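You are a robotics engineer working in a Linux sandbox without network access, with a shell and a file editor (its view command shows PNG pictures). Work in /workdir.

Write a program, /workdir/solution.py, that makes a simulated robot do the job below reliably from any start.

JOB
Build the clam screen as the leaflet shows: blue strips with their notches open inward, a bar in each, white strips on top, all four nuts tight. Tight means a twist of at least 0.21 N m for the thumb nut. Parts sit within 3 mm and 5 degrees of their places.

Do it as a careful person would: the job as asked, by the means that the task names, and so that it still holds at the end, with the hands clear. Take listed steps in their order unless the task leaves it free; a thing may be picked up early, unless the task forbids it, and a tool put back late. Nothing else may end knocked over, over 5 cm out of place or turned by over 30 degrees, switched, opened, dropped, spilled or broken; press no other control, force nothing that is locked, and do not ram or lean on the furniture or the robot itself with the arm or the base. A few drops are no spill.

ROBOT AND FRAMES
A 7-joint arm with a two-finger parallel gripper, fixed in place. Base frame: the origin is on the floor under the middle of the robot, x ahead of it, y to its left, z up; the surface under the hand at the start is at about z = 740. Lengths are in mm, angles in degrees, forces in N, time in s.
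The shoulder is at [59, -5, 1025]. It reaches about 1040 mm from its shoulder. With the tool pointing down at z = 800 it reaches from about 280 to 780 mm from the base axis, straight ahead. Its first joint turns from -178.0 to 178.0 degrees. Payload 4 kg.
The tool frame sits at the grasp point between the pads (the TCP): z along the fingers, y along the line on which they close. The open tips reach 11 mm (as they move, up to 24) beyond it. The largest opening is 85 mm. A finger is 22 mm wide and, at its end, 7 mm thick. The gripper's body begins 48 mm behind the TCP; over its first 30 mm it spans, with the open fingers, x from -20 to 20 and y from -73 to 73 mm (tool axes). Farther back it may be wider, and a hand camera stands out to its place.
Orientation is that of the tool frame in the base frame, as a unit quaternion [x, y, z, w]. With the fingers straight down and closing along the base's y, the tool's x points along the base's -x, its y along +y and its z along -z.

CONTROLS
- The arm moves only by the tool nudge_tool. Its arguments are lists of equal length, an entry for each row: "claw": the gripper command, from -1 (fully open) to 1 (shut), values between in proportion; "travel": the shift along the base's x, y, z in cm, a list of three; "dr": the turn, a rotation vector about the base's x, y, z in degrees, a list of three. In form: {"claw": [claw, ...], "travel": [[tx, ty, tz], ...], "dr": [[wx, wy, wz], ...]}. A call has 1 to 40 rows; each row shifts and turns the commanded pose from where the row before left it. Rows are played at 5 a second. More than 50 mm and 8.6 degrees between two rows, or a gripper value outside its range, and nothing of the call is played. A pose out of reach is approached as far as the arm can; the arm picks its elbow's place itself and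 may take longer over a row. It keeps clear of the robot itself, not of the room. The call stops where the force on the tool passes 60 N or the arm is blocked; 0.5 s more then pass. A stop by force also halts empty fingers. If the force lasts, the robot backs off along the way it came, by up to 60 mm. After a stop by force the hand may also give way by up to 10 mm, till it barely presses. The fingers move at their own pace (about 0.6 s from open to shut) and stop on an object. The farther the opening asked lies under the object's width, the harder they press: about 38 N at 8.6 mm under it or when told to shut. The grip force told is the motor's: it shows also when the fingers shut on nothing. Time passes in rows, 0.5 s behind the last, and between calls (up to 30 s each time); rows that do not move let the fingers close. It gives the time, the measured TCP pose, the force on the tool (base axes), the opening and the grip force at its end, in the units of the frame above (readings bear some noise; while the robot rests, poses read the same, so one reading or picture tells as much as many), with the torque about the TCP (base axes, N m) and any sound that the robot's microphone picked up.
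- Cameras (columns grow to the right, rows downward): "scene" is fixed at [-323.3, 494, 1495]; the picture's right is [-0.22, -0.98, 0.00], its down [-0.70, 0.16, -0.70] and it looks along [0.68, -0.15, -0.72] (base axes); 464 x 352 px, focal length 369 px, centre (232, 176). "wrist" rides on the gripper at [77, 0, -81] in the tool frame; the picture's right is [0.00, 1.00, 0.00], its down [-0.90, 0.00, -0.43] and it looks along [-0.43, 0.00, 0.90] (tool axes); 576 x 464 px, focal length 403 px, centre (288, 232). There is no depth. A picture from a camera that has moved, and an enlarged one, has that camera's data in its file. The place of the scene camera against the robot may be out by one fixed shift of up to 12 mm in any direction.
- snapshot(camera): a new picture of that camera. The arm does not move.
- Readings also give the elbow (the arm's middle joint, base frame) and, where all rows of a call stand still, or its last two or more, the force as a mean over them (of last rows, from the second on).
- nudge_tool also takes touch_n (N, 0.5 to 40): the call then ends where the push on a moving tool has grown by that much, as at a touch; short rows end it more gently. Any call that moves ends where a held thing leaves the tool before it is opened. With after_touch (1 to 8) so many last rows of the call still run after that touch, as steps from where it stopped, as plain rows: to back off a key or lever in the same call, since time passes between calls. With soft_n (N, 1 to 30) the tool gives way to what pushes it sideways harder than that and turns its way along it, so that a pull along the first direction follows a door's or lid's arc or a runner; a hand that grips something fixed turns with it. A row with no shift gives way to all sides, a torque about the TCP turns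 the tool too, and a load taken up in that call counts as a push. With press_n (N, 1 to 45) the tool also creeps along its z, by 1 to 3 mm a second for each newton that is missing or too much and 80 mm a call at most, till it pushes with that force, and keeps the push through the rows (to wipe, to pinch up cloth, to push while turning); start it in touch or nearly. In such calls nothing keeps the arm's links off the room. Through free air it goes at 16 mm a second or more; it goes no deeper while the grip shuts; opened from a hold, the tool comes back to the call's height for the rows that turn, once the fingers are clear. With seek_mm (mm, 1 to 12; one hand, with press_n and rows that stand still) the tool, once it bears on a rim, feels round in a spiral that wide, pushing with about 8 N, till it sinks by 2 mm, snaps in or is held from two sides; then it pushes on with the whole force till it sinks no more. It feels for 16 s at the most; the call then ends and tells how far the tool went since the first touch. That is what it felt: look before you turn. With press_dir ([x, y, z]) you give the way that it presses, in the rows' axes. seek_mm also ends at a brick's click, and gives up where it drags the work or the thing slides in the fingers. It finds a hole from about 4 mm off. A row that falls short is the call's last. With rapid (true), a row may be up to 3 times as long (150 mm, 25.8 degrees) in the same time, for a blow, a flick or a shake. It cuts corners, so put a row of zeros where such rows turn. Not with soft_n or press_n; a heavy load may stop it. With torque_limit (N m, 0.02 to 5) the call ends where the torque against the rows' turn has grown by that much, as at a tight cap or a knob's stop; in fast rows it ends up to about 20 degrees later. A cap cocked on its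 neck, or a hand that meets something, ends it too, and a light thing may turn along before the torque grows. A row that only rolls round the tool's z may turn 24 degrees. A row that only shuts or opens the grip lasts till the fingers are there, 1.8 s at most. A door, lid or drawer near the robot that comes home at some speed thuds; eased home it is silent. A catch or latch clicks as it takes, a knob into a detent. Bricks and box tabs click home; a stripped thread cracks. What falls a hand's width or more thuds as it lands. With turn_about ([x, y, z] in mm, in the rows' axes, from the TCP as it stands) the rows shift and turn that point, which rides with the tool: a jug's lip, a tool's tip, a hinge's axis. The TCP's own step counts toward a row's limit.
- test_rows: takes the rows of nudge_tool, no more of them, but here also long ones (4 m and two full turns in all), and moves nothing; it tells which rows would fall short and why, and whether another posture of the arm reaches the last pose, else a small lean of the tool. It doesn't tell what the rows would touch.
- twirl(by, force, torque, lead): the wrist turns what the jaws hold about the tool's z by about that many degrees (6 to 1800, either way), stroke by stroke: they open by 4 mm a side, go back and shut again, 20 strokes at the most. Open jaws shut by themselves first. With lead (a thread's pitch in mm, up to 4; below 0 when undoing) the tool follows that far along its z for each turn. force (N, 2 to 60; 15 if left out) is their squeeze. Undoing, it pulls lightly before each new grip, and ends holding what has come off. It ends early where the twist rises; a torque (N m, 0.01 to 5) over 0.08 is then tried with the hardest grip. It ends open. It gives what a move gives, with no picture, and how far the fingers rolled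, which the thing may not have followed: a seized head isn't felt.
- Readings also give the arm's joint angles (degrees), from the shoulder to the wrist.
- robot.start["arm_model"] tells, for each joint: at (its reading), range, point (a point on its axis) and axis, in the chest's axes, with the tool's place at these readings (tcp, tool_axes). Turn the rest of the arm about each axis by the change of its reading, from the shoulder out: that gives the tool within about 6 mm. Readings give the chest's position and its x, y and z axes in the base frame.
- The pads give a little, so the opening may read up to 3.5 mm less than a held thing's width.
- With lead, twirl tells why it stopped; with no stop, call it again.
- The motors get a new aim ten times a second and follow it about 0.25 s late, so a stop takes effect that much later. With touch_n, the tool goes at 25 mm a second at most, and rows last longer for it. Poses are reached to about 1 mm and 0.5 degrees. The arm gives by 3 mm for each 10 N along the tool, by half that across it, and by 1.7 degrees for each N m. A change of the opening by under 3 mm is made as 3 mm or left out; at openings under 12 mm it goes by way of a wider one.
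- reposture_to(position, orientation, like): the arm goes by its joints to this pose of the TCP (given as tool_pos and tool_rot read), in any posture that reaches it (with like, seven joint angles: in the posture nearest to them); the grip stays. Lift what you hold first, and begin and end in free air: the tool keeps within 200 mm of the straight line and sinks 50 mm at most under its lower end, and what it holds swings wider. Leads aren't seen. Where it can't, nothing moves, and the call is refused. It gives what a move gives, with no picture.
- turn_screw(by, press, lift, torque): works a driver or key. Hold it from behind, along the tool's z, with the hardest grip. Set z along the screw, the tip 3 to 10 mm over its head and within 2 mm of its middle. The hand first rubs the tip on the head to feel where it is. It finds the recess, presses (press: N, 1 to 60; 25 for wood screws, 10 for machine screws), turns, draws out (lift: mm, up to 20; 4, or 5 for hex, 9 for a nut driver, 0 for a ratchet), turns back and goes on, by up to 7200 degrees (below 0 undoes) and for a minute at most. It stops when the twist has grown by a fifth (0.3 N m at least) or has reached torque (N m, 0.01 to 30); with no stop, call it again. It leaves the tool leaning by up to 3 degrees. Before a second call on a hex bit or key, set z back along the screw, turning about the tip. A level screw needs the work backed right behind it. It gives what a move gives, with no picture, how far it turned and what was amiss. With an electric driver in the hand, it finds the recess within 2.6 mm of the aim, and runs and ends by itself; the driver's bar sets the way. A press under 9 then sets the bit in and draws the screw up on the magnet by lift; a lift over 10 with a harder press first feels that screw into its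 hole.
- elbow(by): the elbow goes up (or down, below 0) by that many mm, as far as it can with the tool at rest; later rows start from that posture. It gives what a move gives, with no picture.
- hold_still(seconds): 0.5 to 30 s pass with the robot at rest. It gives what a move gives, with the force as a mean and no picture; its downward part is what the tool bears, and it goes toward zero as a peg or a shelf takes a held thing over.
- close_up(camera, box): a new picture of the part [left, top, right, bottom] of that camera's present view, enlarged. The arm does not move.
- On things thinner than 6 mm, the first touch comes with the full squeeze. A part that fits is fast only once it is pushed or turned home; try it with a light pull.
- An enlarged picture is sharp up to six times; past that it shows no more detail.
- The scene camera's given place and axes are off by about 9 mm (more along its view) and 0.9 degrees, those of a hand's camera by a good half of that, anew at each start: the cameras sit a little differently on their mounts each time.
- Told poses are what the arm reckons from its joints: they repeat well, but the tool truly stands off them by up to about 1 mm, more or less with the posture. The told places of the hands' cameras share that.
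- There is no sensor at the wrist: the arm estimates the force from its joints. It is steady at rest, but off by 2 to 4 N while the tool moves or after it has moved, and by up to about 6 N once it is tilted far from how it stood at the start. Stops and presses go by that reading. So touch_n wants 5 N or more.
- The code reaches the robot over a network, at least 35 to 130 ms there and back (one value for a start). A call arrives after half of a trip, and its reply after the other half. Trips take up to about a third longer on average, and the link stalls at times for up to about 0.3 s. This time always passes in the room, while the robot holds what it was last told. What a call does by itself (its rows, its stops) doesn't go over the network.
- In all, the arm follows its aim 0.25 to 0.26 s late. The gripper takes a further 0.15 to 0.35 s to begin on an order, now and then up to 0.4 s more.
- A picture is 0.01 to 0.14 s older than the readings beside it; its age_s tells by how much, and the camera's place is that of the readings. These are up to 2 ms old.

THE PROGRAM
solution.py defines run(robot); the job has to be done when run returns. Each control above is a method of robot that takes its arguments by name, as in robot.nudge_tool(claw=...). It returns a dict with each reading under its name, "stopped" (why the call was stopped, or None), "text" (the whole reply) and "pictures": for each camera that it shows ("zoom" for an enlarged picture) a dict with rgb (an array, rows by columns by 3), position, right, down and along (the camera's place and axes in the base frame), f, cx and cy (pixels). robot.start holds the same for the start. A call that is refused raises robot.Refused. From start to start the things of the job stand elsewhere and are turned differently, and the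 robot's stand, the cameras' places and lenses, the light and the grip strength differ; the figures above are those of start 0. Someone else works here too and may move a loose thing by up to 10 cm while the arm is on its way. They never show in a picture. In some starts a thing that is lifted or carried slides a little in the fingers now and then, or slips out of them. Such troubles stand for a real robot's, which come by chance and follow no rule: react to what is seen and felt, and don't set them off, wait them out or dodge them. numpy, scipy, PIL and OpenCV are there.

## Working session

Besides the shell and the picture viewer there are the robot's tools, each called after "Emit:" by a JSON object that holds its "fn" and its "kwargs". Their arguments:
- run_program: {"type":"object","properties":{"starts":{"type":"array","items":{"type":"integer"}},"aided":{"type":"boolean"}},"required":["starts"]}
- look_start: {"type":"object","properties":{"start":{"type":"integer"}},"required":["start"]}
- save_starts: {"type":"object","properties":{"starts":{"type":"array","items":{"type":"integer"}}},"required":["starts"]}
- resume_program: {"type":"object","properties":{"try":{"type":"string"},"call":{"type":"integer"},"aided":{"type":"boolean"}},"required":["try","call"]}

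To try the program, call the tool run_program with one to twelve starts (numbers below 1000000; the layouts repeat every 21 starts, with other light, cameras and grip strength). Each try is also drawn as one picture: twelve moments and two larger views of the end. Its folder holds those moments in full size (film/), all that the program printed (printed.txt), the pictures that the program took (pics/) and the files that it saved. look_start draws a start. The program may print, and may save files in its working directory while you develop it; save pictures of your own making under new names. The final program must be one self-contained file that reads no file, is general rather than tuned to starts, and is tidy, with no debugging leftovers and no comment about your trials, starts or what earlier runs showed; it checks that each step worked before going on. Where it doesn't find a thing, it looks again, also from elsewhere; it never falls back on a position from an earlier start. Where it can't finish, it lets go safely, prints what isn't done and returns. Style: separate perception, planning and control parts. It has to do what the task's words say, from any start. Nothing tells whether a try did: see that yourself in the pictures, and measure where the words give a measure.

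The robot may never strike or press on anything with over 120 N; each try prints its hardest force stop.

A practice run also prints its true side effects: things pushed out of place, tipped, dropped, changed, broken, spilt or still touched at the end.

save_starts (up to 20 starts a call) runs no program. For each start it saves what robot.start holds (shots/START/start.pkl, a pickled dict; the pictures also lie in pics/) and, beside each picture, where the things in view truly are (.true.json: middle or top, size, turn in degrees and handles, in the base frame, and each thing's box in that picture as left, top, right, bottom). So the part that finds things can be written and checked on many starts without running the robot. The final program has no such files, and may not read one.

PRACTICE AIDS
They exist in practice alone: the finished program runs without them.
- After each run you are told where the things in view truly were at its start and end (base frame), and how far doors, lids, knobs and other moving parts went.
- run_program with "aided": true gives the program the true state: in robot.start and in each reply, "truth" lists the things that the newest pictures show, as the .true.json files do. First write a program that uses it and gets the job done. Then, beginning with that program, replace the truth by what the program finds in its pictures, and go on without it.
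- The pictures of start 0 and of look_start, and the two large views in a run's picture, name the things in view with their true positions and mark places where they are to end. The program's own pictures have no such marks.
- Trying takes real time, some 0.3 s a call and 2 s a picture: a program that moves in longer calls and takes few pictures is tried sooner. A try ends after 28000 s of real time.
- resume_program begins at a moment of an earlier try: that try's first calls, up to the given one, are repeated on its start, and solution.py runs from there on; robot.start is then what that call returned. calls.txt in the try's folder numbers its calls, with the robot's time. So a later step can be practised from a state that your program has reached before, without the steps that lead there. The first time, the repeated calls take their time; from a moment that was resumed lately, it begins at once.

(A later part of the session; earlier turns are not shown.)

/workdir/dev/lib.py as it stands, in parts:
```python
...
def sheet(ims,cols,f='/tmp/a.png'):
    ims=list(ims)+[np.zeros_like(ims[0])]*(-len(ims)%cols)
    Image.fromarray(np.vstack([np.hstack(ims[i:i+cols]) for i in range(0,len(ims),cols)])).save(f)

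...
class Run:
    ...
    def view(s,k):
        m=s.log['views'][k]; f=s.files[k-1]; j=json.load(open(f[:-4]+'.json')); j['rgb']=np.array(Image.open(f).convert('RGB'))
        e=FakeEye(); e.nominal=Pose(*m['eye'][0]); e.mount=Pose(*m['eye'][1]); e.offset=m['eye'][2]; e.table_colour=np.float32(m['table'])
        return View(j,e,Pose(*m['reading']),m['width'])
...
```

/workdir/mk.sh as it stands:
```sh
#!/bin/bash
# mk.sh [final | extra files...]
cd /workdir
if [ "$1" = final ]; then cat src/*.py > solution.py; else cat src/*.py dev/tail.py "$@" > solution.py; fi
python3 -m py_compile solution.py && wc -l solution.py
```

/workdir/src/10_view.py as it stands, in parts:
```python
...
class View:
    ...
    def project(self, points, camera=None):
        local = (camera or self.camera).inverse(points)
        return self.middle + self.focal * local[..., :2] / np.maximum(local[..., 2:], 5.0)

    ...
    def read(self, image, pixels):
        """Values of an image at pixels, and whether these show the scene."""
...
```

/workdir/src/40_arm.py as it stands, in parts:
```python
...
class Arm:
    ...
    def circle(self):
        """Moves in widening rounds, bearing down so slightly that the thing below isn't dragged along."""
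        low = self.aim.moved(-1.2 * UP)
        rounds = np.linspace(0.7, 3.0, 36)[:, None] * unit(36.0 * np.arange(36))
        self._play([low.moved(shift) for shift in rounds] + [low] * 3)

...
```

```bash
cd /workdir && cat dev/tail.py && echo ------- && cat /tmp/x8.py && echo ------- && cat dev/sum.sh dev/tr.sh && echo ------ && cat dev/lib.py && cat dev/ed.py && ls
```

```text
# ---- dev logging
import pickle as _pk, time as _tm, traceback as _tb
np.set_printoptions(suppress=True, linewidth=200, precision=2)
_LOG = open("log.txt", "w", buffering=1); _S = dict(t=0.0, calls=0, pic=0, depth=0, b=None); _REC = []
def _say(*a): print(f"{_S['t']:7.1f} c{_S['calls']:<4}" + " " * _S["depth"], *a, file=_LOG)
def _fmt(x):
    if isinstance(x, Pose): return str(np.r_[x.p, Rotation.from_matrix(x.R).as_euler("ZYX", degrees=True)])
    if isinstance(x, Part): return f"{x.kind}{_fmt(x.pose)}w{x.wall}"
    if isinstance(x, View): return f"pic{x.index}"
    if isinstance(x, (list, tuple)): return "[" + ",".join(map(_fmt, x[:4])) + "]"
    if isinstance(x, Grasp): return f"pick{x.pick.p}{np.array(hand_angles(x.pick))} o{x.opening}"
    if isinstance(x, float): return f"{x:.2f}"
    if isinstance(x, np.ndarray) and x.size > 6: return "pts"
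    return str(x)[:100]
class _Robot:
    def __init__(s, r): s._r = r; s.start = r.start; s.Refused = r.Refused
    def __getattr__(s, name):
        def call(**k):
            _S["calls"] += 1
            try: o = getattr(s._r, name)(**k)
            except s._r.Refused as e: _S["calls"] -= 1; _say("REFUSED", name, e); raise
            _S["t"] = o.get("time", _S["t"])
            if o.get("truth"): _S["truth"] = _S["last"] = o["truth"]
            extra = {x: o[x] for x in o if x not in ("stopped", "text", "time", "tool_pos", "tool_rot", "wrist_force", "wrist_torque", "width", "grasp_force", "joint angles", "elbow", "chest position", "chest axes", "pictures", "truth", "mean force") and not x.startswith("joints allow")}
            if name != "snapshot":
                opts = {x: k[x] for x in k if x not in ("claw", "travel", "dr")}
                odd = [l for l in o["text"].split("\n") if ":" not in l[:60]]
                _say(".", name[:5], len(k.get("claw", "")), opts or "", o["tool_pos"], "F", o["wrist_force"], "w", o["width"], "q", [round(q) for q in o["joint angles"]], (o["stopped"] or "")[:110], extra or "", [l[:200] for l in odd if l != o["stopped"]] or "")
            return o
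        return call
def _wrap(cls, name, quiet=False):
    f = getattr(cls, name)
    def g(self, *a, **k):
        if not quiet: _say(">", name, *map(_fmt, a))
        if cls is Builder and name in ("fit", "seat_strip", "seat_bar", "seat_nut", "tighten", "withdraw", "retrieve"): _checkpoint(name)
        if cls is Gauge: _REC.append((name, self.view.index, _pk.dumps((a, k))))
        if name in ("check_strip", "check_bar", "tighten"): _say("  u", round(_S.get("u", 0), 1))
        if name == "let_go" and self.held: _S["u"] = (self.arm.pose @ self.held.pose).p[2] - TABLE
        _S["depth"] += 1
        try: r = f(self, *a, **k)
        except Trouble as e:
            _S["depth"] -= 1
            if not getattr(e, "told", 0): _say("!! TROUBLE", name, f"pic{_S['pic']}", e); e.told = 1
            raise
        _S["depth"] -= 1
        if quiet: _say("=", name, f"pic{_S['pic']}", _fmt(r))
        if name == "gauge_held": g_ = self.held.pose.inverse; _say("  grip", g_.p, np.array(hand_angles(g_)))
        if cls is Eye and name == "calibrate": _say("  mount", _fmt(self.nominal.inverse @ self.mount))
        if name in ("get_bearings",): _say("  leaflet", _fmt(self.scene.leaflet), [(p.kind, round(p.score, 2)) for p in self.scene.loose]); _say("  nuts", [p.pose.p for p in self.scene.of_kind("nut")])
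        return r
    setattr(cls, name, g)
_VIEWS = {}; _CHECK = []
def _checkpoint(name):
    b = _S["b"]
    _CHECK.append((name, _S["calls"], _pk.dumps(dict(b={k: v for k, v in b.__dict__.items() if k not in ("arm", "eye", "scene", "reach", "planner", "get_bearings")}, scene=b.scene.__dict__, eye={k: v for k, v in b.eye.__dict__.items() if k not in ("robot", "arm")}, claw=b.arm.opening, aim=b.arm.aim, reach=b.reach.__dict__))))
_look = Eye.look
def _look2(self):
    v = _look(self); _S["pic"] += 1; v.index = _S["pic"]
    _VIEWS[v.index] = dict(call=_S["calls"], width=self.arm.width, reading=(v.reading.p, v.reading.R), eye=[(self.nominal.p, self.nominal.R), (self.mount.p, self.mount.R), self.offset], table=self.table_colour, truth=_S.pop("truth", None))
    return v
Eye.look = _look2
for _n, _f in list(vars(Builder).items()):
    if callable(_f) and _n not in ("__init__", "retry", "travel", "look_from", "look_at", "tool_for", "build", "lower_held", "bring_frame_in_reach", "frame_in_reach", "missing", "inspect"): _wrap(Builder, _n, _n in ("gauge_held", "underside", "touch_top", "work_down", "work_home"))
for _n, _f in list(vars(Gauge).items()):
    if callable(_f) and _n[0] != "_": _wrap(Gauge, _n, True)
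_tri = triangulate
def triangulate(s):
    r = _tri(s); _REC.append(("tri", s[0][0].index, _pk.dumps((([(v.index, p) for v, p in s], r), {}))))
    _say("= triangulate", [(v.index, round(p.score, 2)) for v, p in s], _fmt(r), r.axis[:, 2] - TABLE, "truth", sorted([(round(span(t["centre"], r.pose.p)), t["centre"], t["yaw"]) for t in _S.get("last") or []])[:1]); return r
_nl = nut_lie
def nut_lie(vs, n):
    r = _nl(vs, n); _REC.append(("lie", vs[0].index, _pk.dumps((([v.index for v in vs], n, r), {}))))
    _say("= nut_lie", [v.index for v in vs], r.pose((0, 0, 8.5)), "tilt", round(r.pose.tilt), round(bearing(r.pose.R[:, 2]))); return r
_wrap(Planner, "righting_grasp", True); _wrap(Planner, "free_spot", True); _wrap(Scene, "stranger_in", True); _wrap(Eye, "calibrate", True); _wrap(Planner, "grasp", True); _wrap(Planner, "frame_move", True)
_init = Builder.__init__
def _init2(self, robot):
    if _RESUME: robot.start = dict(robot.start, **_RESUME["start"])
    _init(self, robot); _S["b"] = self
    if _RESUME:
        import base64, io
        class U(_pk.Unpickler):
            def find_class(s, m, n): return globals()[n] if n in ("Pose", "Part", "Grasp") else super().find_class(m, n)
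        st = U(io.BytesIO(base64.b64decode(_RESUME["state"]))).load()
        self.__dict__.update(st["b"]); self.scene.__dict__.update(st["scene"]); self.eye.__dict__.update(st["eye"]); self.arm.opening = st["claw"]; self.arm.holding = bool(self.held); self.arm.aim = st["aim"]; self.reach.__dict__.update(st["reach"])
        self.get_bearings = lambda: None; _S["calls"] = _RESUME["call"]
Builder.__init__ = _init2
_run = run
def run(robot):
    import sys, types
    m = sys.modules.setdefault(Pose.__module__, types.ModuleType(Pose.__module__))
    for c in (Pose, Part, Grasp): setattr(m, c.__name__, c)
    try: _run(_Robot(robot))
    except Exception: _say(_tb.format_exc()); raise
    finally:
        _say("cpu", _tm.process_time()); _pk.dump(dict(views=_VIEWS, rec=_REC, check=_CHECK), open("log.pkl", "wb"))
        print("troubles:", sum("!! TROUBLE" in l for l in open("log.txt")))
_RESUME = None
-------

_lu = Builder.line_up; _DROP = dict(n=0, done=set())
_seats = seats
def seats(): return [s for s in _seats() if s.kind != "bar"]
def _line_up(self):
    key = len(self.todo)
    if key not in _DROP["done"] and self.held.kind != "blue":
        _DROP["done"].add(key); arm = self.arm; _DROP["n"] += 1
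        route = self.planner.route(arm.aim, arm.joints[6], self.tool_for(beside(self.seat)), arm.width, self.held)
        r = (5, 4, 3, 6, 4, 5, 6)[_DROP["n"] % 7]; route = (route + route[-1:] * 9)[:r + 1]
        arm._play(route, [0] * (r - 2) + [arm.width + 14] * 3); arm.grip(0); _say("EXP drop", self.held.kind, r)
        raise Slip("test drop")
    _lu(self)
Builder.line_up = _line_up
-------
#!/bin/bash
# sum.sh prefix : short digest of runs
for r in /workdir/runs/$1*; do echo "== $(basename $r)"; sed -e 's/  */ /g' $r/log.txt | awk '
/= underside/{ if($6!=u){u=$6}; next}
/c[0-9]* u /{printf "u%s ",$4; next}
/press_n/{printf "J(%.0f) ",u; next}
/ nudge 39 \[/{printf "O(%.0f) ",u; next}
/= strip_lift/{printf "L%s ",$6; next}
/= wall_beyond/{printf "W%s ",$6; next}
/ twirl /{match($0,/rolled.: [-0-9.]*/); printf "t%d%s ",substr($0,RSTART+9,RLENGTH-9),($0~/torque asked/?"!":""); next}
/= touch_top/{printf "top%s ",$6; next}
/> clear_or_draw/{printf "DRAW "; next}
/> set_down/{printf "SETDOWN "; next}
/> survey/{printf "S "; next}
/TROUBLE|Error|Traceback/{print "\n  " substr($0,1,150)}
END{print ""}'; done
#!/bin/bash
# tr.sh run [before] [after] [max] : log lines around troubles
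grep -m ${4:-3} -B${2:-8} -A${3:-2} '!! TROUBLE' /workdir/runs/$1*/log.txt | sed -e 's/  */ /g' -e 's/ 0\. 0\. *\]/]/g' -e "s/{'touch_n': \([0-9.]*\)}/T\1/" -e 's/stopped in row \([0-9]*\): the force on the tool changed.*/TOUCH\1/' | cut -c1-${W:-190}
------
import glob,pickle,sys,time,numpy as np
np.set_printoptions(suppress=True,linewidth=200,precision=2)
exec(''.join(open(f).read() for f in sorted(glob.glob('/workdir/src/*.py'))))
from PIL import Image,ImageDraw
class FakeEye:
    def __init__(s):
        s.nominal=Pose((77,0,-80.9),euler('xyz',-25.5,0,90)); s.mount=s.nominal; s.offset=np.zeros(3); s.slack=10; s.table_colour=np.array([95,150,100.])
KIND={'screen frame':'frame','steel bar':'bar','notched strip':'blue','clamp strip':'white','thumb nut':'nut'}
def truths(L):
    T=[]
    for l in L:
        for t in (l.get('truth') or l['o'].get('truth') or []):
            k=KIND.get(t['name']); c=np.array(t['centre'])
            if k and not any(k==a and span(c,b)<5 for a,b,_ in T): T.append((k,c,t['yaw']+(90 if k=='bar' else 0)))
    return T
def outline(view,kind,pose,im,col):
    if kind=='leaflet': P=[(0,-212,0),(0,212,0),(157,212,267),(157,-212,267)]
    else:
        a,b,h=(332,200,20) if kind=='frame' else SIZE[kind]; P=[(-a/2,-b/2,h),(a/2,-b/2,h),(a/2,b/2,h),(-a/2,b/2,h)]
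    cv2.polylines(im,[(view.project(pose(P))*16).astype(np.int32)],True,col,1,cv2.LINE_AA,4)

TRACES=[]
_Trace=Trace
class Trace(_Trace):
    def __init__(s,view,tone,pose,edges,reach,least=0.1):
        super().__init__(view,tone,pose,edges,reach,least); s.pose,s.edges=pose,edges; TRACES[:]=[s]
def overlay(v,z=1):
    im=cv2.resize(v.rgb.astype(np.uint8),None,fx=z,fy=z,interpolation=cv2.INTER_CUBIC)
    cs,_=cv2.findContours(cv2.resize(v.clear,None,fx=z,fy=z,interpolation=cv2.INTER_NEAREST),cv2.RETR_LIST,cv2.CHAIN_APPROX_SIMPLE); cv2.drawContours(im,cs,-1,(255,0,255),1)
    for tr in TRACES:
        for p in tr.view.project(tr.pose(tr.edges[:,0])): cv2.circle(im,tuple(((p+.5)*z-.5).clip(-1e4,1e4).round().astype(int).tolist()),1,(255,0,0),-1)
        for p in tr.pixels: cv2.circle(im,tuple(((p+.5)*z-.5).round().astype(int).tolist()),1,(255,255,0),-1)
    TRACES.clear()
    return im
def sheet(ims,cols,f='/tmp/a.png'):
    ims=list(ims)+[np.zeros_like(ims[0])]*(-len(ims)%cols)
    Image.fromarray(np.vstack([np.hstack(ims[i:i+cols]) for i in range(0,len(ims),cols)])).save(f)

import json,io
class _U(pickle.Unpickler):
    def find_class(s,m,n): return globals()[n] if n in ('Pose','Part','Grasp') else super().find_class(m,n)
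def unp(b): return _U(io.BytesIO(b)).load()
def show(p): return np.r_[p.p,Rotation.from_matrix(p.R).as_euler('ZYX',degrees=True)]
class Run:
    def __init__(s,d):
        s.d=glob.glob(f'/workdir/runs/{d}*')[0]; s.log=pickle.load(open(s.d+'/log.pkl','rb')); s.files=[f for f in sorted(glob.glob(s.d+'/pics/*wrist.png'),key=lambda f:int(f.split('/')[-1].split('_')[0])) if not f.split('/')[-1].startswith('000')]
        s.files=s.files[len(s.files)-len(s.log['views']):]
    def view(s,k):
        m=s.log['views'][k]; f=s.files[k-1]; j=json.load(open(f[:-4]+'.json')); j['rgb']=np.array(Image.open(f).convert('RGB'))
        e=FakeEye(); e.nominal=Pose(*m['eye'][0]); e.mount=Pose(*m['eye'][1]); e.offset=m['eye'][2]; e.table_colour=np.float32(m['table'])
        return View(j,e,Pose(*m['reading']),m['width'])
    def calls(s,k=None): return [(n,i,unp(b)) for n,i,b in s.log['rec'] if k is None or i==k]
    def state(s,k):
        c=s.log['views'][k]['call']; return unp([b for n,cc,b in s.log['check'] if cc<=c][-1])
def plot(sc,frames=(),marks=()):
    im=np.full((800,800,3),255,np.uint8); P=lambda p:np.c_[(p[:,0]+200)*.55,800-(p[:,1]+300)*.55].astype(np.int32)
    for p in P(sc.bare.data): cv2.circle(im,tuple(p.tolist()),1,(0,190,0),-1)
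    for p in sc.loose: cv2.polylines(im,[cv2.convexHull(P(p.outline()))],True,(0,0,0))
    for f in (sc.frame,*frames): cv2.polylines(im,[cv2.convexHull(P(f(lattice((-166,166),(-100,100),0))))],True,(0,0,255))
    for r in (340,690,760): cv2.polylines(im,[P(r*unit(np.arange(-50,101.))+(59,-5,0))],False,(255,0,255))
    for m in marks: cv2.circle(im,tuple(P(m[None])[0].tolist()),3,(255,0,0),-1)
    return im
def sub(f,old,new):
    s=open(f).read(); assert old in s,(f,old[:70]); open(f,'w').write(s.replace(old,new))
def cut(f,a,b,new):
    s=open(f).read(); i=s.index(a); j=s.index(b,i) if b else len(s); open(f,'w').write(s[:i]+new+s[j:])
H,V,G,P,A,B=['/workdir/src/'+n+'.py' for n in ('00_head','10_view','20_gauge','30_plan','40_arm','50_build')]
T='/workdir/dev/tail.py'
__pycache__
dev
mk.sh
pics
runs
shots
solution.py
src
start0
```

```bash
cd /workdir && cat dev/t_plan.py && echo ---- && cat dev/t_find.py && nproc
```

```text
exec(open('/workdir/dev/lib.py').read())
LAY=pickle.load(open('dev/layouts.pkl','rb')); start=pickle.load(open('shots/0/start.pkl','rb'))
reach=Reach(start); print(reach.shoulder,reach.upper,reach.fore,reach.hand,[reach.effort(reach.pose(s)) for s in SURVEY])
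for d in sorted(glob.glob('runs/009_start*')+glob.glob('runs/010_start*')):
    n=int(d.split('start')[1])%21
    if n not in LAY or (len(sys.argv)>1 and str(n) not in sys.argv[1:]): continue
    l=LAY[n]; L=pickle.load(open(d+'/survey.pkl','rb')); eye=FakeEye(); V=[View(x['pic'],eye,None,85) for x in L[1:]]
    sc=Scene(); sc._note_table(V); sc.leaflet=max((f for v in V for f in Chart(v).find('leaflet')),key=lambda f:f[0])[1]
    for k,c,y in l['things']:
        if k=='frame': sc.frame=Pose.level(*c[:2],740,y)
        else: sc.loose.append(Part(k,Pose.level(*c[:2],745 if k=='bar' else 740,y),1 if k=='blue' else 0))
    pl=Planner(sc,eye,reach); t=time.process_time(); out=[]
    if not pl.workable(sc.frame):
        goal=pl.frame_move(); bl=pl.in_the_way(goal); out.append(f'drag {span(goal.p,sc.frame.p):.0f} {wrap(goal.heading-sc.frame.heading):.0f} nuts {len(bl)} t{time.process_time()-t:.1f}')
        for b in bl:
            p,g=pl.grasp([b]); sc.loose.remove(b); held=g.part.at(g.hold.inverse); sc.loose.append(held.at(pl.free_spot(held,goal))); out.append(str(sc.loose[-1].pose.p[:2].round()))
        pl.frame_hold(goal); sc.frame=goal
    for seat in seats():
        try:
            p,g=pl.grasp(sc.of_kind(seat.kind),seat); pl.viewpoint(p.outline(10),300,0)
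            sc.loose.remove(p); a=g.part.pose@g.pick; b=sc.frame@beside(g.seat)@g.hold; held=g.part.at(g.hold.inverse)
            R=pl.route(a,wrap(a.heading-reach.azimuth(a.p)),b,22,held); c=pl.clearance([r for r in R if r.p[2]>TRANSIT-1],22,held)
            pl.viewpoint(seat.within(sc.frame).outline(10),260,b.heading,[(sc.frame@seat.pose).R[:,1]])
            _,pi,ro=hand_angles(g.pick); out.append(f'{seat.kind[0]}{pi+0.01:.0f}'+(f'/{ro:.0f}' if abs(ro)>1 else '')+(f'o{g.opening}' if g.opening!=OPENINGS[seat.kind][0] else '')+(f'c{c:.0f}' if c<10 else '')+('!' if any(np.isinf(reach.effort(r)) for r in R) else ''))
        except (Trouble,IndexError) as e: out.append(f'[{seat.kind}: {str(e)[:14]}]')
        sc.fitted.append(seat)
    print(n,' '.join(out),f't{time.process_time()-t:.0f}',flush=True)
----
# re-detects loose parts in the first survey of saved runs
exec(open('/workdir/dev/lib.py').read())
import os
for d in sorted(glob.glob('/workdir/runs/01[1-9]*')+glob.glob('/workdir/runs/0[2-9]*')):
    if len(sys.argv)>1 and not any(a in d for a in sys.argv[1:]): continue
    try: R=Run(os.path.basename(d)); st=unp(R.log['check'][0][2]); assert R.log['check'][0][0]=='fit' and R.log['check'][0][1]<80
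    except Exception as e: continue
    sc=Scene(); sc.__dict__.update(st['scene']); old=[(p.kind) for p in sc.loose]; sc.loose=[]; t=time.process_time()
    for k in range(1,12):
        v=R.view(k); v.eye.mount=st['eye']['mount']; v.eye.nominal=st['eye']['nominal']; v.eye.offset=st['eye']['offset']
        sc.note_parts(v)
    print(os.path.basename(d),[old.count(k) for k in SIZE],[len(sc.of_kind(k)) for k in SIZE],[round(min([p.score for p in sc.of_kind(k)]+[1]),2) for k in SIZE],round(time.process_time()-t))
2
```

```bash
cd /workdir && ./mk.sh /tmp/x8.py && (timeout 560 python3 dev/t_plan.py > /tmp/plan.txt 2>&1 &) ; timeout 560 python3 dev/t_find.py 02 2>&1 | tail -20; cat /tmp/plan.txt
```

```text
2104 solution.py
020_start48 [2, 2, 8, 4] [1, 0, 2, 1] [0.93, 1, 0.82, 0.98] 5
022_start46 [2, 2, 8, 4] [2, 2, 8, 4] [0.97, 0.95, 0.88, 0.94] 16
022_start50 [2, 2, 8, 4] [2, 2, 8, 4] [0.93, 0.96, 0.93, 0.96] 16
022_start59 [2, 2, 8, 4] [2, 2, 8, 4] [0.87, 0.95, 0.91, 0.95] 15
022_start69 [2, 2, 8, 4] [2, 2, 8, 4] [0.96, 0.94, 0.92, 0.92] 15
023_start22 [2, 2, 8, 4] [2, 2, 8, 4] [0.98, 0.94, 0.91, 0.95] 16
024_start22 [2, 2, 8, 4] [2, 2, 8, 4] [0.98, 0.94, 0.9, 0.95] 15
025_start48 [2, 2, 8, 4] [2, 2, 8, 4] [0.97, 0.95, 0.91, 0.92] 15
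025_start59 [2, 2, 8, 4] [2, 2, 8, 4] [0.87, 0.95, 0.92, 0.95] 15
026_start48 [2, 2, 8, 4] [2, 2, 8, 4] [0.97, 0.95, 0.91, 0.92] 16
026_start59 [2, 2, 8, 4] [2, 2, 8, 4] [0.86, 0.95, 0.92, 0.95] 15
[  60.1    0.  1024.7] 420.7913734857217 314.45985435346114 309.5002746363889 [7.556325084064621e-18, 4.7004624755482664e-17, 4.0215861042800047e-17, 3.0091814495049375e-18, 1.0851795270526884e-17, 2.9985699418705383e-17, 5.009895870131207e-17, 7.944449892486798e-18, 2.637245257195704e-18, 3.6359034188327555e-18, 4.14596401430339e-19]
0 b0 b0 b0 b0o20 b0o20 b0 b0o20 b0 b7 b7 w0 w-14 n0 n-7 n-7 n-7 t3
1 b0 b7 b0 b0 b0o20 b0 b0o20 b0/8 b0/-8 b-7/-8 w0 w-14 n0 n0 n0 n-7 t3
2 b0 b0 b0 b0 b0 b0o20 b0 b0 b0 b0 w0 w0 n-7 n-7 n-7 [nut: list index out] t3
3 b0 b0 b0 b0o20 b0 b0o20 b0 b0 b0o20 b0 w0 w0 n0 n-7 n-7 [nut: list index out] t3
4 b7 b7o34 b0o20 b0 b0 b7o20 b-7 b-7/-8 b7/15 b-7/-15 w0 w7 n0 n0 n0 [nut: list index out] t3
5 b0 b0 b7o20 b7o20 b7o20 b7 b7 b7o20 b14o20 b14 w0 w0 n7 n-7 n7 [nut: list index out] t3
6 drag 136 12 nuts 3 t12.5 [680. 100.] [120. 670.] [730.  50.] b0 b-14 b0o20 b0 b0o20 b0 b0 b0 b0o20 b7 w-20 w-20 n0 n0 n0 [nut: list index out] t36
7 b0 b0 b0 b0 b0o20 b0 b0o20 b-7o20 b-7 b-7/-8 w0 w0 n0 n0 n-14 n-20 t3
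8 drag 29 21 nuts 0 t0.9 b0 b0 b0o20 b0 b0 b0 b0o20 b0/8 b0/15 b0/-15 w0 w0 n0 n0 n7o38 [nut: list index out] t4
9 b0 b0 b0 b0o20 b0o20 b0 b0 b0o20 b0o20 b7 w0 w0 n0 n0 n0 [nut: list index out] t3
10 b0 b0 b0 b0 b0o20 b0 b0 b0 b0o20 b7 w0 w0 n0 n-7 n-7 n-7 t3
11 b0 b0 b0o20 b0 b7o20 b7o20 b7/8 b7/8 b7/15 b-14 w0 w0 n0 n0 n-7 [nut: list index out] t3
12 b0 b0 b0o20 b0 b0 b0 b0o20 b0 b0 b0 w0 w0 n0 n-7 n-7 [nut: list index out] t3
13 b0 b0 b0o20 b0 b0 b0o20 b0 b0o20 b0 b0 w0 w0 n0 n-7 n-7 [nut: list index out] t3
14 b0 b0 b0o20 b0 b0o20 b0 b0o20 b7 b-7 b-7 w0 w0 n0 n0 n-7 n-7 t3
15 b0 b0 b0 b7 b7 b7/8 b-7o20 b7/15 b-14 b-20 w0 w14 n0 n0 n-7 n-7 t3
16 b0o34 b0 b0 b0o20 b0 b0o20 b0 b0 b-7 b0/-8 w0 w0 n0 n-7 n-7 [nut: list index out] t3
17 drag 62 -15 nuts 0 t1.9 b7 b0 b7o20 b7 b7 b7o20 b7o20 b7 b14o20 b14 w0 w0 n7 n0 n7 [nut: list index out] t5
19 drag 33 6 nuts 0 t0.1 b0 b0 b7 b7o20 b7o20 b7 b7/8 b14o20 b14 b-14 w0 w14 n0 n7 n-7 [nut: list index out] t3
```

Emit:
{"fn": "run_program", "kwargs": {"starts": [48,59], "aided": true}}

```text
start 48: the program ran to its end; ended at 485 s after 191 calls; force stops 0; side effects: screen clamp0 is still touched; picture: runs/027_start48/film.png
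truly, at the start (base frame, mm): screen frame middle [614.0, 460.0, 769.0], turned -60.0 degrees; steel bar middle [198.0, 666.0, 750.0], turned -28.0 degrees; steel bar middle [224.0, 650.0, 750.0], turned -28.0 degrees; steel bar middle [251.0, 637.0, 750.0], turned -28.0 degrees; steel bar middle [279.0, 626.0, 750.0], turned -28.0 degrees; steel bar middle [306.0, 613.0, 750.0], turned -28.0 degrees; steel bar middle [331.0, 597.0, 750.0], turned -28.0 degrees; steel bar middle [357.0, 580.0, 750.0], turned -28.0 degrees; steel bar middle [384.0, 568.0, 750.0], turned -28.0 degrees; notched strip middle [727.0, 266.0, 748.0], turned 46.0 degrees; clamp strip middle [874.0, 229.0, 745.0], turned 44.0 degrees; notched strip middle [837.0, 259.0, 748.0], turned -135.0 degrees; clamp strip middle [899.0, 155.0, 745.0], turned 41.0 degrees; thumb nut middle [482.0, 320.0, 748.0], turned -93.0 degrees; thumb nut middle [558.0, 264.0, 748.0], turned -56.0 degrees; thumb nut middle [556.0, 184.0, 748.0], turned 130.0 degrees
truly, at the end (base frame, mm): screen frame middle [524.0, 358.0, 769.0], turned -46.0 degrees; steel bar middle [198.0, 666.0, 750.0], turned -28.0 degrees; steel bar middle [224.0, 650.0, 750.0], turned -28.0 degrees; steel bar middle [251.0, 637.0, 750.0], turned -28.0 degrees; steel bar middle [279.0, 626.0, 750.0], turned -28.0 degrees; steel bar middle [306.0, 613.0, 750.0], turned -28.0 degrees; steel bar middle [331.0, 597.0, 750.0], turned -28.0 degrees; steel bar middle [357.0, 580.0, 750.0], turned -28.0 degrees; steel bar middle [384.0, 568.0, 750.0], turned -28.0 degrees; notched strip middle [463.0, 297.0, 768.0], turned 134.0 degrees; clamp strip middle [721.0, 295.0, 965.0], turned -47.0 degrees; notched strip middle [586.0, 417.0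, 768.0], turned -46.0 degrees; clamp strip middle [899.0, 155.0, 745.0], turned 41.0 degrees; thumb nut middle [120.0, 681.0, 748.0], turned -38.0 degrees; thumb nut middle [681.0, 100.0, 748.0], turned -77.0 degrees; thumb nut middle [730.0, 50.0, 748.0], turned 116.0 degrees
Not finished: the arm fell short of its goal. Still to fit: white, white, nut, nut, nut, nut.
Could not withdraw the hand: the arm fell short of its goal.
troubles: 13

start 59: the program ran to its end; ended at 1122 s after 490 calls; force stops 0; side effects: none; picture: runs/027_start59/film.png
truly, at the start (base frame, mm): screen frame middle [540.0, 457.0, 769.0], turned -33.0 degrees; steel bar middle [193.0, 728.0, 750.0], turned -33.0 degrees; steel bar middle [216.0, 709.0, 750.0], turned -33.0 degrees; steel bar middle [242.0, 693.0, 750.0], turned -33.0 degrees; steel bar middle [269.0, 680.0, 750.0], turned -33.0 degrees; steel bar middle [294.0, 664.0, 750.0], turned -33.0 degrees; steel bar middle [318.0, 645.0, 750.0], turned -33.0 degrees; steel bar middle [342.0, 626.0, 750.0], turned -33.0 degrees; steel bar middle [368.0, 611.0, 750.0], turned -33.0 degrees; notched strip middle [640.0, 249.0, 748.0], turned 47.0 degrees; clamp strip middle [745.0, 181.0, 745.0], turned 45.0 degrees; notched strip middle [696.0, 217.0, 748.0], turned 51.0 degrees; clamp strip middle [805.0, 58.0, 745.0], turned -163.0 degrees; thumb nut middle [249.0, 511.0, 748.0], turned 52.0 degrees; thumb nut middle [333.0, 372.0, 748.0], turned 10.0 degrees; thumb nut middle [188.0, 533.0, 748.0], turned 21.0 degrees
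truly, at the end (base frame, mm): screen frame middle [499.0, 410.0, 769.0], turned -46.0 degrees; steel bar middle [193.0, 728.0, 750.0], turned -33.0 degrees; steel bar middle [216.0, 709.0, 750.0], turned -33.0 degrees; steel bar middle [242.0, 693.0, 750.0], turned -33.0 degrees; steel bar middle [269.0, 680.0, 750.0], turned -33.0 degrees; steel bar middle [294.0, 664.0, 750.0], turned -33.0 degrees; steel bar middle [318.0, 645.0, 750.0], turned -33.0 degrees; steel bar middle [342.0, 626.0, 750.0], turned -33.0 degrees; steel bar middle [368.0, 611.0, 750.0], turned -33.0 degrees; notched strip middle [438.0, 351.0, 768.0], turned 134.0 degrees; clamp strip middle [560.0, 469.0, 780.0], turned -46.0 degrees; notched strip middle [561.0, 468.0, 768.0], turned -46.0 degrees; clamp strip middle [438.0, 352.0, 780.0], turned 134.0 degrees; thumb nut middle [398.0, 350.0, 748.0], turned 124.0 degrees; thumb nut middle [332.0, 372.0, 748.0], turned 10.0 degrees; thumb nut middle [188.0, 533.0, 748.0], turned 21.0 degrees
Not finished: missed the fallen nut part. Still to fit: nut, nut, nut, nut.
troubles: 15
```

```bash
cd /workdir && dev/sum.sh 027; dev/tr.sh 027_start48 14 30 2
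```

```text
== 027_start48
S DRAW SETDOWN DRAW SETDOWN DRAW SETDOWN DRAW SETDOWN DRAW O(49) u18.8 L0.33 O(49) u19.1 L0.27 
   349.3 c137 !! TROUBLE fit pic41 test drop

   370.9 c148 !! TROUBLE grab pic45 missed the fallen white part
SETDOWN 
   398.6 c162 !! TROUBLE set_down pic49 the arm fell short of its goal
SETDOWN 
   408.7 c165 !! TROUBLE set_down pic50 the arm fell short of its goal
SETDOWN 
   419.1 c168 !! TROUBLE set_down pic51 the arm fell short of its goal
SETDOWN 
   428.2 c171 !! TROUBLE set_down pic52 the arm fell short of its goal
SETDOWN 
   437.1 c174 !! TROUBLE set_down pic53 the arm fell short of its goal
SETDOWN 
   446.0 c177 !! TROUBLE set_down pic54 the arm fell short of its goal
SETDOWN 
   454.9 c180 !! TROUBLE set_down pic55 the arm fell short of its goal
SETDOWN 
   463.8 c183 !! TROUBLE set_down pic56 the arm fell short of its goal
SETDOWN 
   472.8 c186 !! TROUBLE set_down pic57 the arm fell short of its goal
SETDOWN 
   481.9 c189 !! TROUBLE set_down pic58 the arm fell short of its goal
SETDOWN 
   485.0 c190 !! TROUBLE set_down pic58 the arm fell short of its goal

== 027_start59
S DRAW O(49) u19.2 L1.25 O(50) O(33) u18.5 L0.32 
   212.8 c96 !! TROUBLE part pic34 no white strip where it should be

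   238.2 c107 !! TROUBLE fit pic37 test drop
SETDOWN SETDOWN SETDOWN O(50) O(41) O(43) O(43) O(43) O(40) O(39) O(41) O(41) u36.3 L0.63 S 
   570.4 c243 !! TROUBLE fit pic80 test drop
SETDOWN SETDOWN O(51) O(43) O(40) O(43) O(39) u38.7 L2.09 top0.00 top-0.10 
   766.7 c325 !! TROUBLE fit pic102 test drop

   801.6 c341 !! TROUBLE grab pic107 missed the fallen nut part

   829.8 c355 !! TROUBLE grab pic112 missed the fallen nut part

   857.8 c369 !! TROUBLE grab pic117 missed the fallen nut part

   890.5 c383 !! TROUBLE grab pic122 missed the fallen nut part

   924.1 c397 !! TROUBLE grab pic127 missed the fallen nut part

   957.9 c411 !! TROUBLE grab pic132 missed the fallen nut part

   988.9 c425 !! TROUBLE grab pic137 missed the fallen nut part

   1019.2 c439 !! TROUBLE grab pic142 missed the fallen nut part

   1048.5 c453 !! TROUBLE grab pic147 missed the fallen nut part

   1081.4 c468 !! TROUBLE grab pic152 missed the fallen nut part

   1114.7 c482 !! TROUBLE grab pic157 missed the fallen nut part

 328.4 c128 = grasp pic39 [white[874.36 230.32 740. 44.5]w0,pick[72.11 0. 24.43][ -0. -20. 0.] o40]
 328.4 c128 > look_for white[874.36 230.32 740. 44.5]w0
 333.7 c129 . nudge 22 [775.2, 281.3, 912.4] F [-1.4, 0.0, 0.4] w 85.1 q [39, 58, 18, 47, 16, 57, -64] 
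 333.7 c130 > pick [white[874.07 230.55 740. 44.25]w0] white[ 0. 85. 35.2 0.]w0
 333.7 c130 = grasp pic40 [white[874.07 230.55 740. 44.25]w0,pick[72.11 0. 24.43][ -0. -20. 0.] o40]
 333.7 c130 > close_on pick[72.11 0. 24.43][ -0. -20. 0.] o40
 341.2 c131 . nudge 32 [814.5, 173.0, 790.2] F [0.0, 0.4, -0.5] w 40.0 q [15, 68, 21, 42, -36, 59, -130] 
 341.2 c132 = part pic41 [ 874.63 229.36 739.07 -135.65 0. -0. ]
 343.2 c133 . nudge 6 T8.0 [823.1, 179.0, 764.6] F [-0.4, -0.6, 0.0] w 40.0 q [14, 72, 20, 39, -36, 58, -130] 
 344.5 c134 . nudge 1 [823.6, 179.1, 766.1] F [-0.9, -0.4, 2.6] w 22.1 q [14, 72, 20, 38, -36, 58, -130] 
 346.1 c135 . nudge 5 [823.5, 178.6, 788.4] F [1.1, 1.9, -0.7] w 22.1 q [14, 70, 21, 38, -36, 60, -131] 
 347.8 c136 . nudge 5 [758.2, 210.7, 845.0] F [1.7, 0.1, -0.7] w 36.5 q [15, 60, 15, 48, -33, 64, -109] 
 349.3 c137 . nudge 1 [758.3, 210.6, 845.1] F [1.6, 0.1, -0.7] w 0.0 q [15, 60, 15, 48, -33, 64, -109] 
 349.3 c137 EXP drop white 4
 349.3 c137 !! TROUBLE fit pic41 test drop
 349.3 c137 > recover test drop
 349.3 c137 > fit 1
 349.3 c137 > find_frame
 349.3 c137 > spot_frame
 354.7 c138 . nudge 24 [487.6, 323.3, 1045.4] F [1.3, 0.0, 0.3] w 85.1 q [29, 22, -9, 82, 1, 62, 9] 
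 354.7 c139 = frame pic42 [524.56 357.92 740. 133.99]
 354.7 c139 > retrieve
 354.7 c139 > sight_lost
 357.9 c140 . nudge 11 [614.4, 321.2, 1127.0] F [-0.2, 0.0, -0.4] w 85.1 q [51, 30, 14, 62, 22, 68, -58] 
 357.9 c141 = stranger_in pic43 white[815.9 272.65 758. 50.13]w0
 360.8 c142 . nudge 7 [692.2, 303.9, 978.4] F [0.5, 0.3, 0.7] w 85.1 q [44, 42, 14, 69, 22, 48, -60] 
 360.8 c143 = stranger_in pic44 white[822.63 271.08 740. 50.]w0
 362.7 c144 . nudge 5 [710.6, 344.2, 978.2] F [-1.0, -1.7, 0.2] w 85.1 q [47, 57, 19, 37, 17, 75, -73] 
 362.7 c145 = stranger_in pic45 white[820.21 268.82 740. 50.13]w0
 362.7 c145 = triangulate [(43, 0.92), (44, 0.92), (45, 0.91)] white[821.47 273.57 747.2 49.11 2.81 0. ]w0 [19.95 4.44] truth [(70, [875.0, 229.0, 767.0], 45.0)]
 362.7 c145 > grab white[821.47 273.57 747.2 49.11 2.81 0. ]w0 [785.06 231.53 774.39 49.11 -17.19 180. ] 40
 367.1 c146 . nudge 16 [785.1, 231.5, 799.6] F [-0.8, -0.4, -1.0] w 40.6 q [7, 68, -22, 41, 12, 58, 31] 
 369.5 c147 . nudge 9 T8.0 [785.5, 231.5, 772.8] F [-0.5, -1.4, 2.0] w 40.6 q [7, 70, -22, 42, 13, 55, 31] 
 370.9 c148 . nudge 1 [785.4, 231.4, 772.7] F [-0.5, -1.4, 2.0] w 0.0 q [7, 70, -22, 42, 13, 55, 31] 
 370.9 c148 !! TROUBLE grab pic45 missed the fallen white part
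 370.9 c148 > recover missed the fallen white part
 372.1 c149 . nudge 1 [785.4, 231.8, 773.7] F [-0.8, -0.3, 1.0] w 12.2 q [7, 70, -22, 42, 12, 56, 31] 
 372.1 c149 > fit 2
 372.1 c149 > find_frame
 372.1 c149 > spot_frame
 375.6 c150 . nudge 14 [490.1, 322.3, 1045.5] F [0.7, -0.6, 1.1] w 85.1 q [19, 23, -24, 82, 8, 62, 6] 
 375.6 c151 = frame pic46 [524.12 357.81 740. 134.01]
 375.6 c151 > retrieve
 375.6 c151 > sight_lost
 379.3 c152 . nudge 14 [616.3, 395.3, 1109.1] F [-0.8, -1.4, 0.0] w 85.1 q [57, 48, 11, 38, 36, 87, -81] 
 379.3 c153 = stranger_in pic47 white[837.23 211.63 776. 49.63]w0
 382.0 c154 . nudge 7 [728.9, 279.0, 997.1] F [-1.1, -0.8, 1.9] w 85.1 q [37, 50, 4, 47, 30, 70, -73] 
 382.0 c155 = stranger_in pic48 white[856.16 198.88 740. 49.63]w0
 383.5 c156 . nudge 3 [728.8, 279.3, 997.2] F [-1.1, -0.8, 1.9] w 85.1 q [37, 50, 4, 47, 30, 70, -73] 
 383.5 c157 = stranger_in pic49 white[856.47 199.27 740. 49.75]w0
 383.5 c157 = triangulate [(47, 0.88), (48, 0.9), (49, 0.91)] white[853.25 198.29 744.84 49.77 -0.21 -0. ]w0 [ 9.26 10.43] truth [(1, [854.0, 198.0, 745.0], 50.0)]
 383.5 c157 > grab white[853.25 198.29 744.84 49.77 -0.21 -0. ]w0 [816.46 154.8 769.06 49.77 -20.21 180. ] 40
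 387.7 c158 . nudge 15 [816.5, 154.8, 794.9] F [-1.0, 0.6, -0.4] w 40.3 q [-3, 72, -36, 38, 23, 59, 36] 
 390.1 c159 . nudge 9 T8.0 [816.2, 154.9, 767.8] F [1.6, 0.7, 0.0] w 40.3 q [-4, 74, -36, 39, 23, 56, 36] 
 391.5 c160 . nudge 1 [816.2, 154.8, 767.9] F [-0.9, -0.1, 0.5] w 22.1 q [-4, 74, -36, 39, 23, 57, 36] 
 393.3 c161 . nudge 6 [816.2, 154.5, 797.6] F [1.6, 0.7, -2.3] w 22.1 q [-4, 72, -38, 38, 25, 60, 36] 
 393.3 c161 > set_down [524.12 357.81 740. 134.01]
 393.3 c161 = free_spot pic49 None
 398.6 c162 . nudge 31 [852.6, 194.0, 844.3] F [0.5, -1.0, -1.3] w 22.1 q [18, 80, -12, 3, 24, 80, -37] {'out of reach, approached as far as the arm can': 'row 12 (row 12: joint 4 at its end
 398.6 c162 !! TROUBLE set_down pic49 the arm fell short of its goal
 398.6 c162 > recover the arm fell short of its goal
 398.6 c162 > fit 3
 398.6 c162 > find_frame
 398.6 c162 > spot_frame
 402.6 c163 . nudge 15 [485.6, 327.2, 1046.0] F [1.1, -1.6, -0.8] w 22.1 q [18, 24, -28, 81, 13, 63, -5] 
```

```bash
cd /workdir && awk '$1>760 && $1<865' runs/027_start59/log.txt | sed -e 's/  */ /g' -e 's/ 0\. 0\. *\]/]/g' -e "s/{'touch_n': \([0-9.]*\)}/T\1/" -e 's/stopped in row \([0-9]*\): the force on the tool changed.*/TOUCH\1/' | grep -v 'spot_frame\|find_frame\|> fit\|recover\|= frame' | cut -c1-200
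python3 - <<'E'
exec(open('/workdir/dev/lib.py').read())
R=Run('027_start59'); ims=[]
for k in (104,105,106,107):
    v=R.view(k); p=v.project(np.array([398,350,748.])); x,y=p.round().astype(int)
    im=cv2.copyMakeBorder(v.rgb.astype(np.uint8),100,100,100,100,cv2.BORDER_CONSTANT)[y:y+200,x:x+200]
    im=cv2.resize(im,None,fx=2.5,fy=2.5,interpolation=cv2.INTER_CUBIC); cv2.circle(im,(250,250),2,(255,0,0),-1); ims.append(im)
sheet(ims,2)
E
```

```text
 761.5 c322 . nudge 1 [248.5, 510.5, 767.7] F [0.0, 1.1, 0.4] w 27.7 q [58, 52, -20, 84, 21, 48, -26] 
 763.1 c323 . nudge 5 [248.8, 510.6, 791.4] F [0.4, 0.6, -0.5] w 27.7 q [57, 50, -22, 83, 22, 51, -26] 
 765.0 c324 . nudge 7 [311.1, 422.1, 836.8] F [0.8, -1.2, 1.0] w 41.7 q [47, 40, -20, 94, 17, 49, -29] 
 766.7 c325 . nudge 1 [310.9, 422.2, 836.6] F [0.5, -1.0, 1.0] w 0.0 q [47, 40, -20, 94, 17, 49, -29] 
 766.7 c325 EXP drop nut 6
 766.7 c325 !! TROUBLE fit pic102 test drop
 767.9 c326 . nudge 1 [310.9, 422.2, 836.6] F [0.5, -1.0, 1.1] w 12.0 q [47, 40, -20, 94, 17, 49, -29] 
 770.4 c327 . nudge 10 [462.4, 362.8, 1059.9] F [0.7, -1.2, 0.2] w 84.8 q [27, 23, -23, 79, 10, 65, -6] 
 770.4 c328 > retrieve
 770.4 c328 > sight_lost
 772.7 c329 . nudge 7 [313.0, 416.2, 1105.9] F [1.4, -0.5, -0.4] w 84.8 q [44, 22, -25, 70, 11, 85, -23] 
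 772.7 c330 = stranger_in pic104 nut[397.03 360.06 776. 0.]w0
 776.8 c331 . nudge 16 [381.2, 377.4, 947.6] F [0.5, -0.7, -0.3] w 84.8 q [35, 37, -40, 85, 39, 74, 60] 
 780.1 c332 . repos 0 {'position': [381.39855660310394, 376.8377187023317, 947.8541449528461], 'like': [58.79717472258967, 30.588802896931625, 0.0, 85.91758728222479, -16.43934360363318, 65.6902910791
 780.1 c333 = stranger_in pic105 nut[385.53 360.81 776. 0.]w0
 784.4 c334 . nudge 18 [447.4, 282.3, 931.7] F [-0.4, -0.8, 0.0] w 84.8 q [56, 44, 42, 74, -26, 87, 10] 
 787.1 c335 . repos 0 {'position': [447.8395210555087, 282.3314528993049, 931.9086607740486], 'like': [34.36634169060619, 39.47654919958485, 0.0, 72.73439228761394, 2.6347485884046784, 82.572695854573
 787.1 c336 = stranger_in pic106 nut[393.53 350.56 740. 0.]w0
 789.4 c337 . nudge 8 [328.0, 409.2, 934.7] F [1.1, 0.3, -0.3] w 84.8 q [52, 41, -11, 70, 8, 85, 1] 
 789.4 c338 = stranger_in pic107 nut[397.78 347.56 740. 0.]w0
 789.4 c338 = nut_lie [104, 105, 106, 107] [396.23 359.03 769.5 ] tilt 0 0
 789.4 c338 = righting_grasp pic107 [[396.23 359.03 784.9 45. 0. 180. ],44,0]
 789.4 c338 > grab_to_right nut[396.23 359.03 761. 0.]w0 [396.23 359.03 784.9 45. 0. 180. ] 44 0
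 789.4 c338 > grab nut[396.23 359.03 761. 0.]w0 [396.23 359.03 784.9 45. 0. 180. ] 44
 797.9 c339 . nudge 7 [396.2, 359.4, 810.8] F [0.2, -0.6, 0.9] w 44.0 q [42, 41, -7, 95, 6, 44, -7] 
 800.2 c340 . nudge 9 T8.0 [395.9, 359.3, 783.6] F [1.1, 0.0, 0.6] w 44.0 q [43, 43, -6, 96, 7, 41, -7] 
 801.6 c341 . nudge 1 [395.9, 359.3, 783.6] F [1.1, 0.1, 0.8] w 0.0 q [43, 43, -6, 96, 7, 41, -7] 
 801.6 c341 !! TROUBLE grab pic107 missed the fallen nut part
 802.7 c342 . nudge 1 [395.8, 359.3, 783.6] F [1.0, 0.2, 0.8] w 12.0 q [43, 43, -6, 96, 7, 41, -7] 
 805.3 c343 . nudge 10 [462.9, 364.4, 1059.9] F [1.2, -0.1, -0.7] w 85.1 q [35, 22, -9, 79, 3, 64, 1] 
 805.3 c344 > retrieve
 805.3 c344 > sight_lost
 807.8 c345 . nudge 8 [398.7, 301.9, 1137.0] F [1.1, -0.3, -0.2] w 85.1 q [20, 12, -18, 78, -7, 80, 49] 
 807.8 c346 = stranger_in pic109 nut[398.78 352.06 776. 0.]w0
 810.9 c347 . nudge 11 [382.9, 368.7, 947.8] F [1.4, 0.1, 0.2] w 85.1 q [44, 32, -22, 87, 28, 68, 70] 
 810.9 c348 = stranger_in pic110 nut[385.53 359.31 776. 0.]w0
 815.5 c349 . nudge 19 [472.7, 285.4, 927.3] F [0.6, 0.5, 0.2] w 85.1 q [33, 51, 2, 54, -4, 100, -6] 
 815.5 c350 = stranger_in pic111 nut[390.28 348.06 740. 0.]w0
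 817.8 c351 . nudge 8 [328.3, 398.7, 935.4] F [0.3, -0.7, 0.8] w 85.1 q [53, 40, -7, 72, 6, 83, 4] 
 817.8 c352 = stranger_in pic112 nut[397.78 348.06 740. 0.]w0
 817.8 c352 = nut_lie [109, 110, 111, 112] [397.94 356.27 769.5 ] tilt 0 0
 817.8 c352 = righting_grasp pic112 [[397.94 356.27 784.9 45. 0. 180. ],44,0]
 817.8 c352 > grab_to_right nut[397.94 356.27 761. 0.]w0 [397.94 356.27 784.9 45. 0. 180. ] 44 0
 817.8 c352 > grab nut[397.94 356.27 761. 0.]w0 [397.94 356.27 784.9 45. 0. 180. ] 44
 825.6 c353 . nudge 7 [397.8, 356.4, 811.3] F [2.1, 0.0, 1.4] w 44.5 q [45, 40, -3, 95, 3, 44, -4] 
 828.1 c354 . nudge 10 T8.0 [397.7, 356.4, 783.7] F [0.7, -0.8, 1.7] w 44.5 q [45, 43, -3, 96, 3, 41, -4] 
 829.8 c355 . nudge 1 [397.7, 356.3, 783.5] F [0.8, -0.9, 1.7] w 0.0 q [45, 43, -3, 96, 3, 41, -4] 
 829.8 c355 !! TROUBLE grab pic112 missed the fallen nut part
 831.0 c356 . nudge 1 [397.7, 356.4, 783.6] F [0.8, -0.8, 1.7] w 12.0 q [45, 43, -3, 96, 3, 41, -4] 
 833.5 c357 . nudge 10 [462.8, 365.2, 1060.2] F [1.4, -0.3, 0.0] w 85.1 q [40, 22, -3, 79, 0, 64, 3] 
 833.5 c358 > retrieve
 833.5 c358 > sight_lost
 836.0 c359 . nudge 8 [399.5, 293.6, 1136.0] F [0.0, 0.2, -0.1] w 85.1 q [24, 12, -11, 79, -9, 80, 51] 
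 836.0 c360 = stranger_in pic114 nut[399.03 352.31 776. 0.]w0
 839.1 c361 . nudge 11 [382.9, 368.9, 948.4] F [1.3, -0.2, -0.2] w 85.1 q [47, 31, -17, 87, 26, 67, 72] 
 839.1 c362 = stranger_in pic115 nut[385.53 358.81 776. 0.]w0
 843.7 c363 . nudge 19 [472.9, 285.3, 927.4] F [1.6, -1.2, 0.5] w 85.1 q [35, 51, 6, 54, -7, 100, -4] 
 843.7 c364 = stranger_in pic116 nut[390.03 348.31 740. 0.]w0
 846.0 c365 . nudge 8 [328.4, 399.0, 935.7] F [0.2, -0.9, 0.1] w 85.1 q [56, 40, -1, 72, 3, 83, 7] 
 846.0 c366 = stranger_in pic117 nut[398.03 347.81 740. 0.]w0
 846.0 c366 = nut_lie [114, 115, 116, 117] [397.16 356.81 769.5 ] tilt 48 75
 846.0 c366 = righting_grasp pic117 [[397.59 358.43 784.15 45. 0. 180. ],44,35]
 846.0 c366 > grab_to_right nut[395.52 350.71 763.81 75. 48.01 0. ]w0 [397.59 358.43 784.15 45. 0. 180. ] 44 35
 846.0 c366 > grab nut[395.52 350.71 763.81 75. 48.01 0. ]w0 [397.59 358.43 784.15 45. 0. 180. ] 44
 853.4 c367 . nudge 7 [398.0, 357.8, 810.3] F [0.8, 0.3, 0.9] w 43.7 q [48, 40, 2, 95, -2, 44, 0] 
 855.9 c368 . nudge 10 T8.0 [398.2, 357.9, 783.1] F [1.0, 0.2, 1.4] w 43.7 q [48, 43, 2, 96, -2, 41, 0] 
 857.8 c369 . nudge 1 [398.0, 358.3, 783.2] F [1.0, 0.2, 0.8] w 0.0 q [48, 43, 2, 96, -2, 41, 0] 
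 857.8 c369 !! TROUBLE grab pic117 missed the fallen nut part
 858.9 c370 . nudge 1 [398.0, 358.4, 783.4] F [0.9, 0.5, 1.5] w 12.0 q [48, 43, 2, 96, -2, 41, 0] 
 861.5 c371 . nudge 10 [462.9, 365.9, 1060.4] F [1.5, -0.9, 0.5] w 85.1 q [44, 22, 4, 79, -2, 64, 5] 
 861.5 c372 > retrieve
 861.5 c372 > sight_lost
 864.0 c373 . nudge 8 [400.2, 294.1, 1135.9] F [1.2, 0.3, 0.3] w 85.1 q [29, 11, -4, 79, -11, 80, 52] 
 864.0 c374 = stranger_in pic119 nut[399.28 352.31 776. 0.]w0
```

View /tmp/a.png

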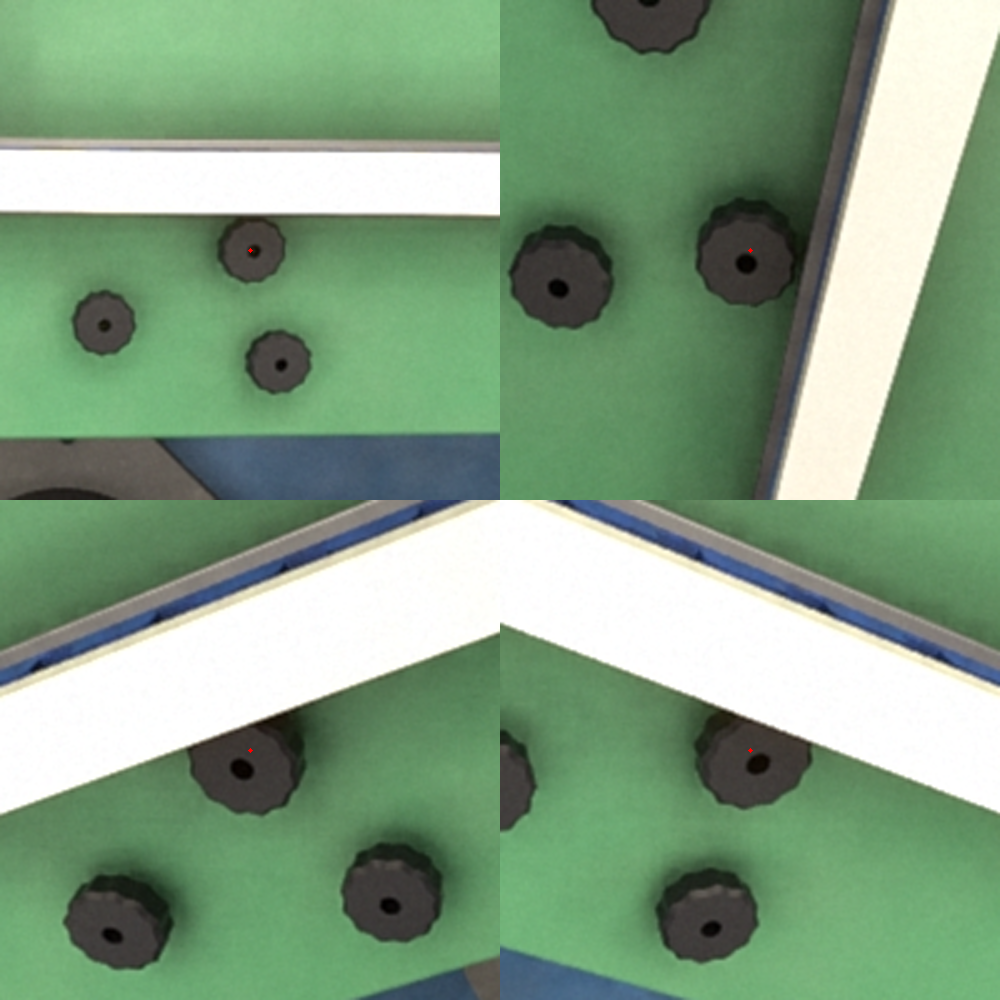

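```bash
cd /workdir && python3 - <<'E'
exec(open('/workdir/dev/lib.py').read())
R=Run('027_start48'); sheet([R.view(k).rgb.astype(np.uint8) for k in (43,44,45,47)],2)
E
```

```text
(no output)
```

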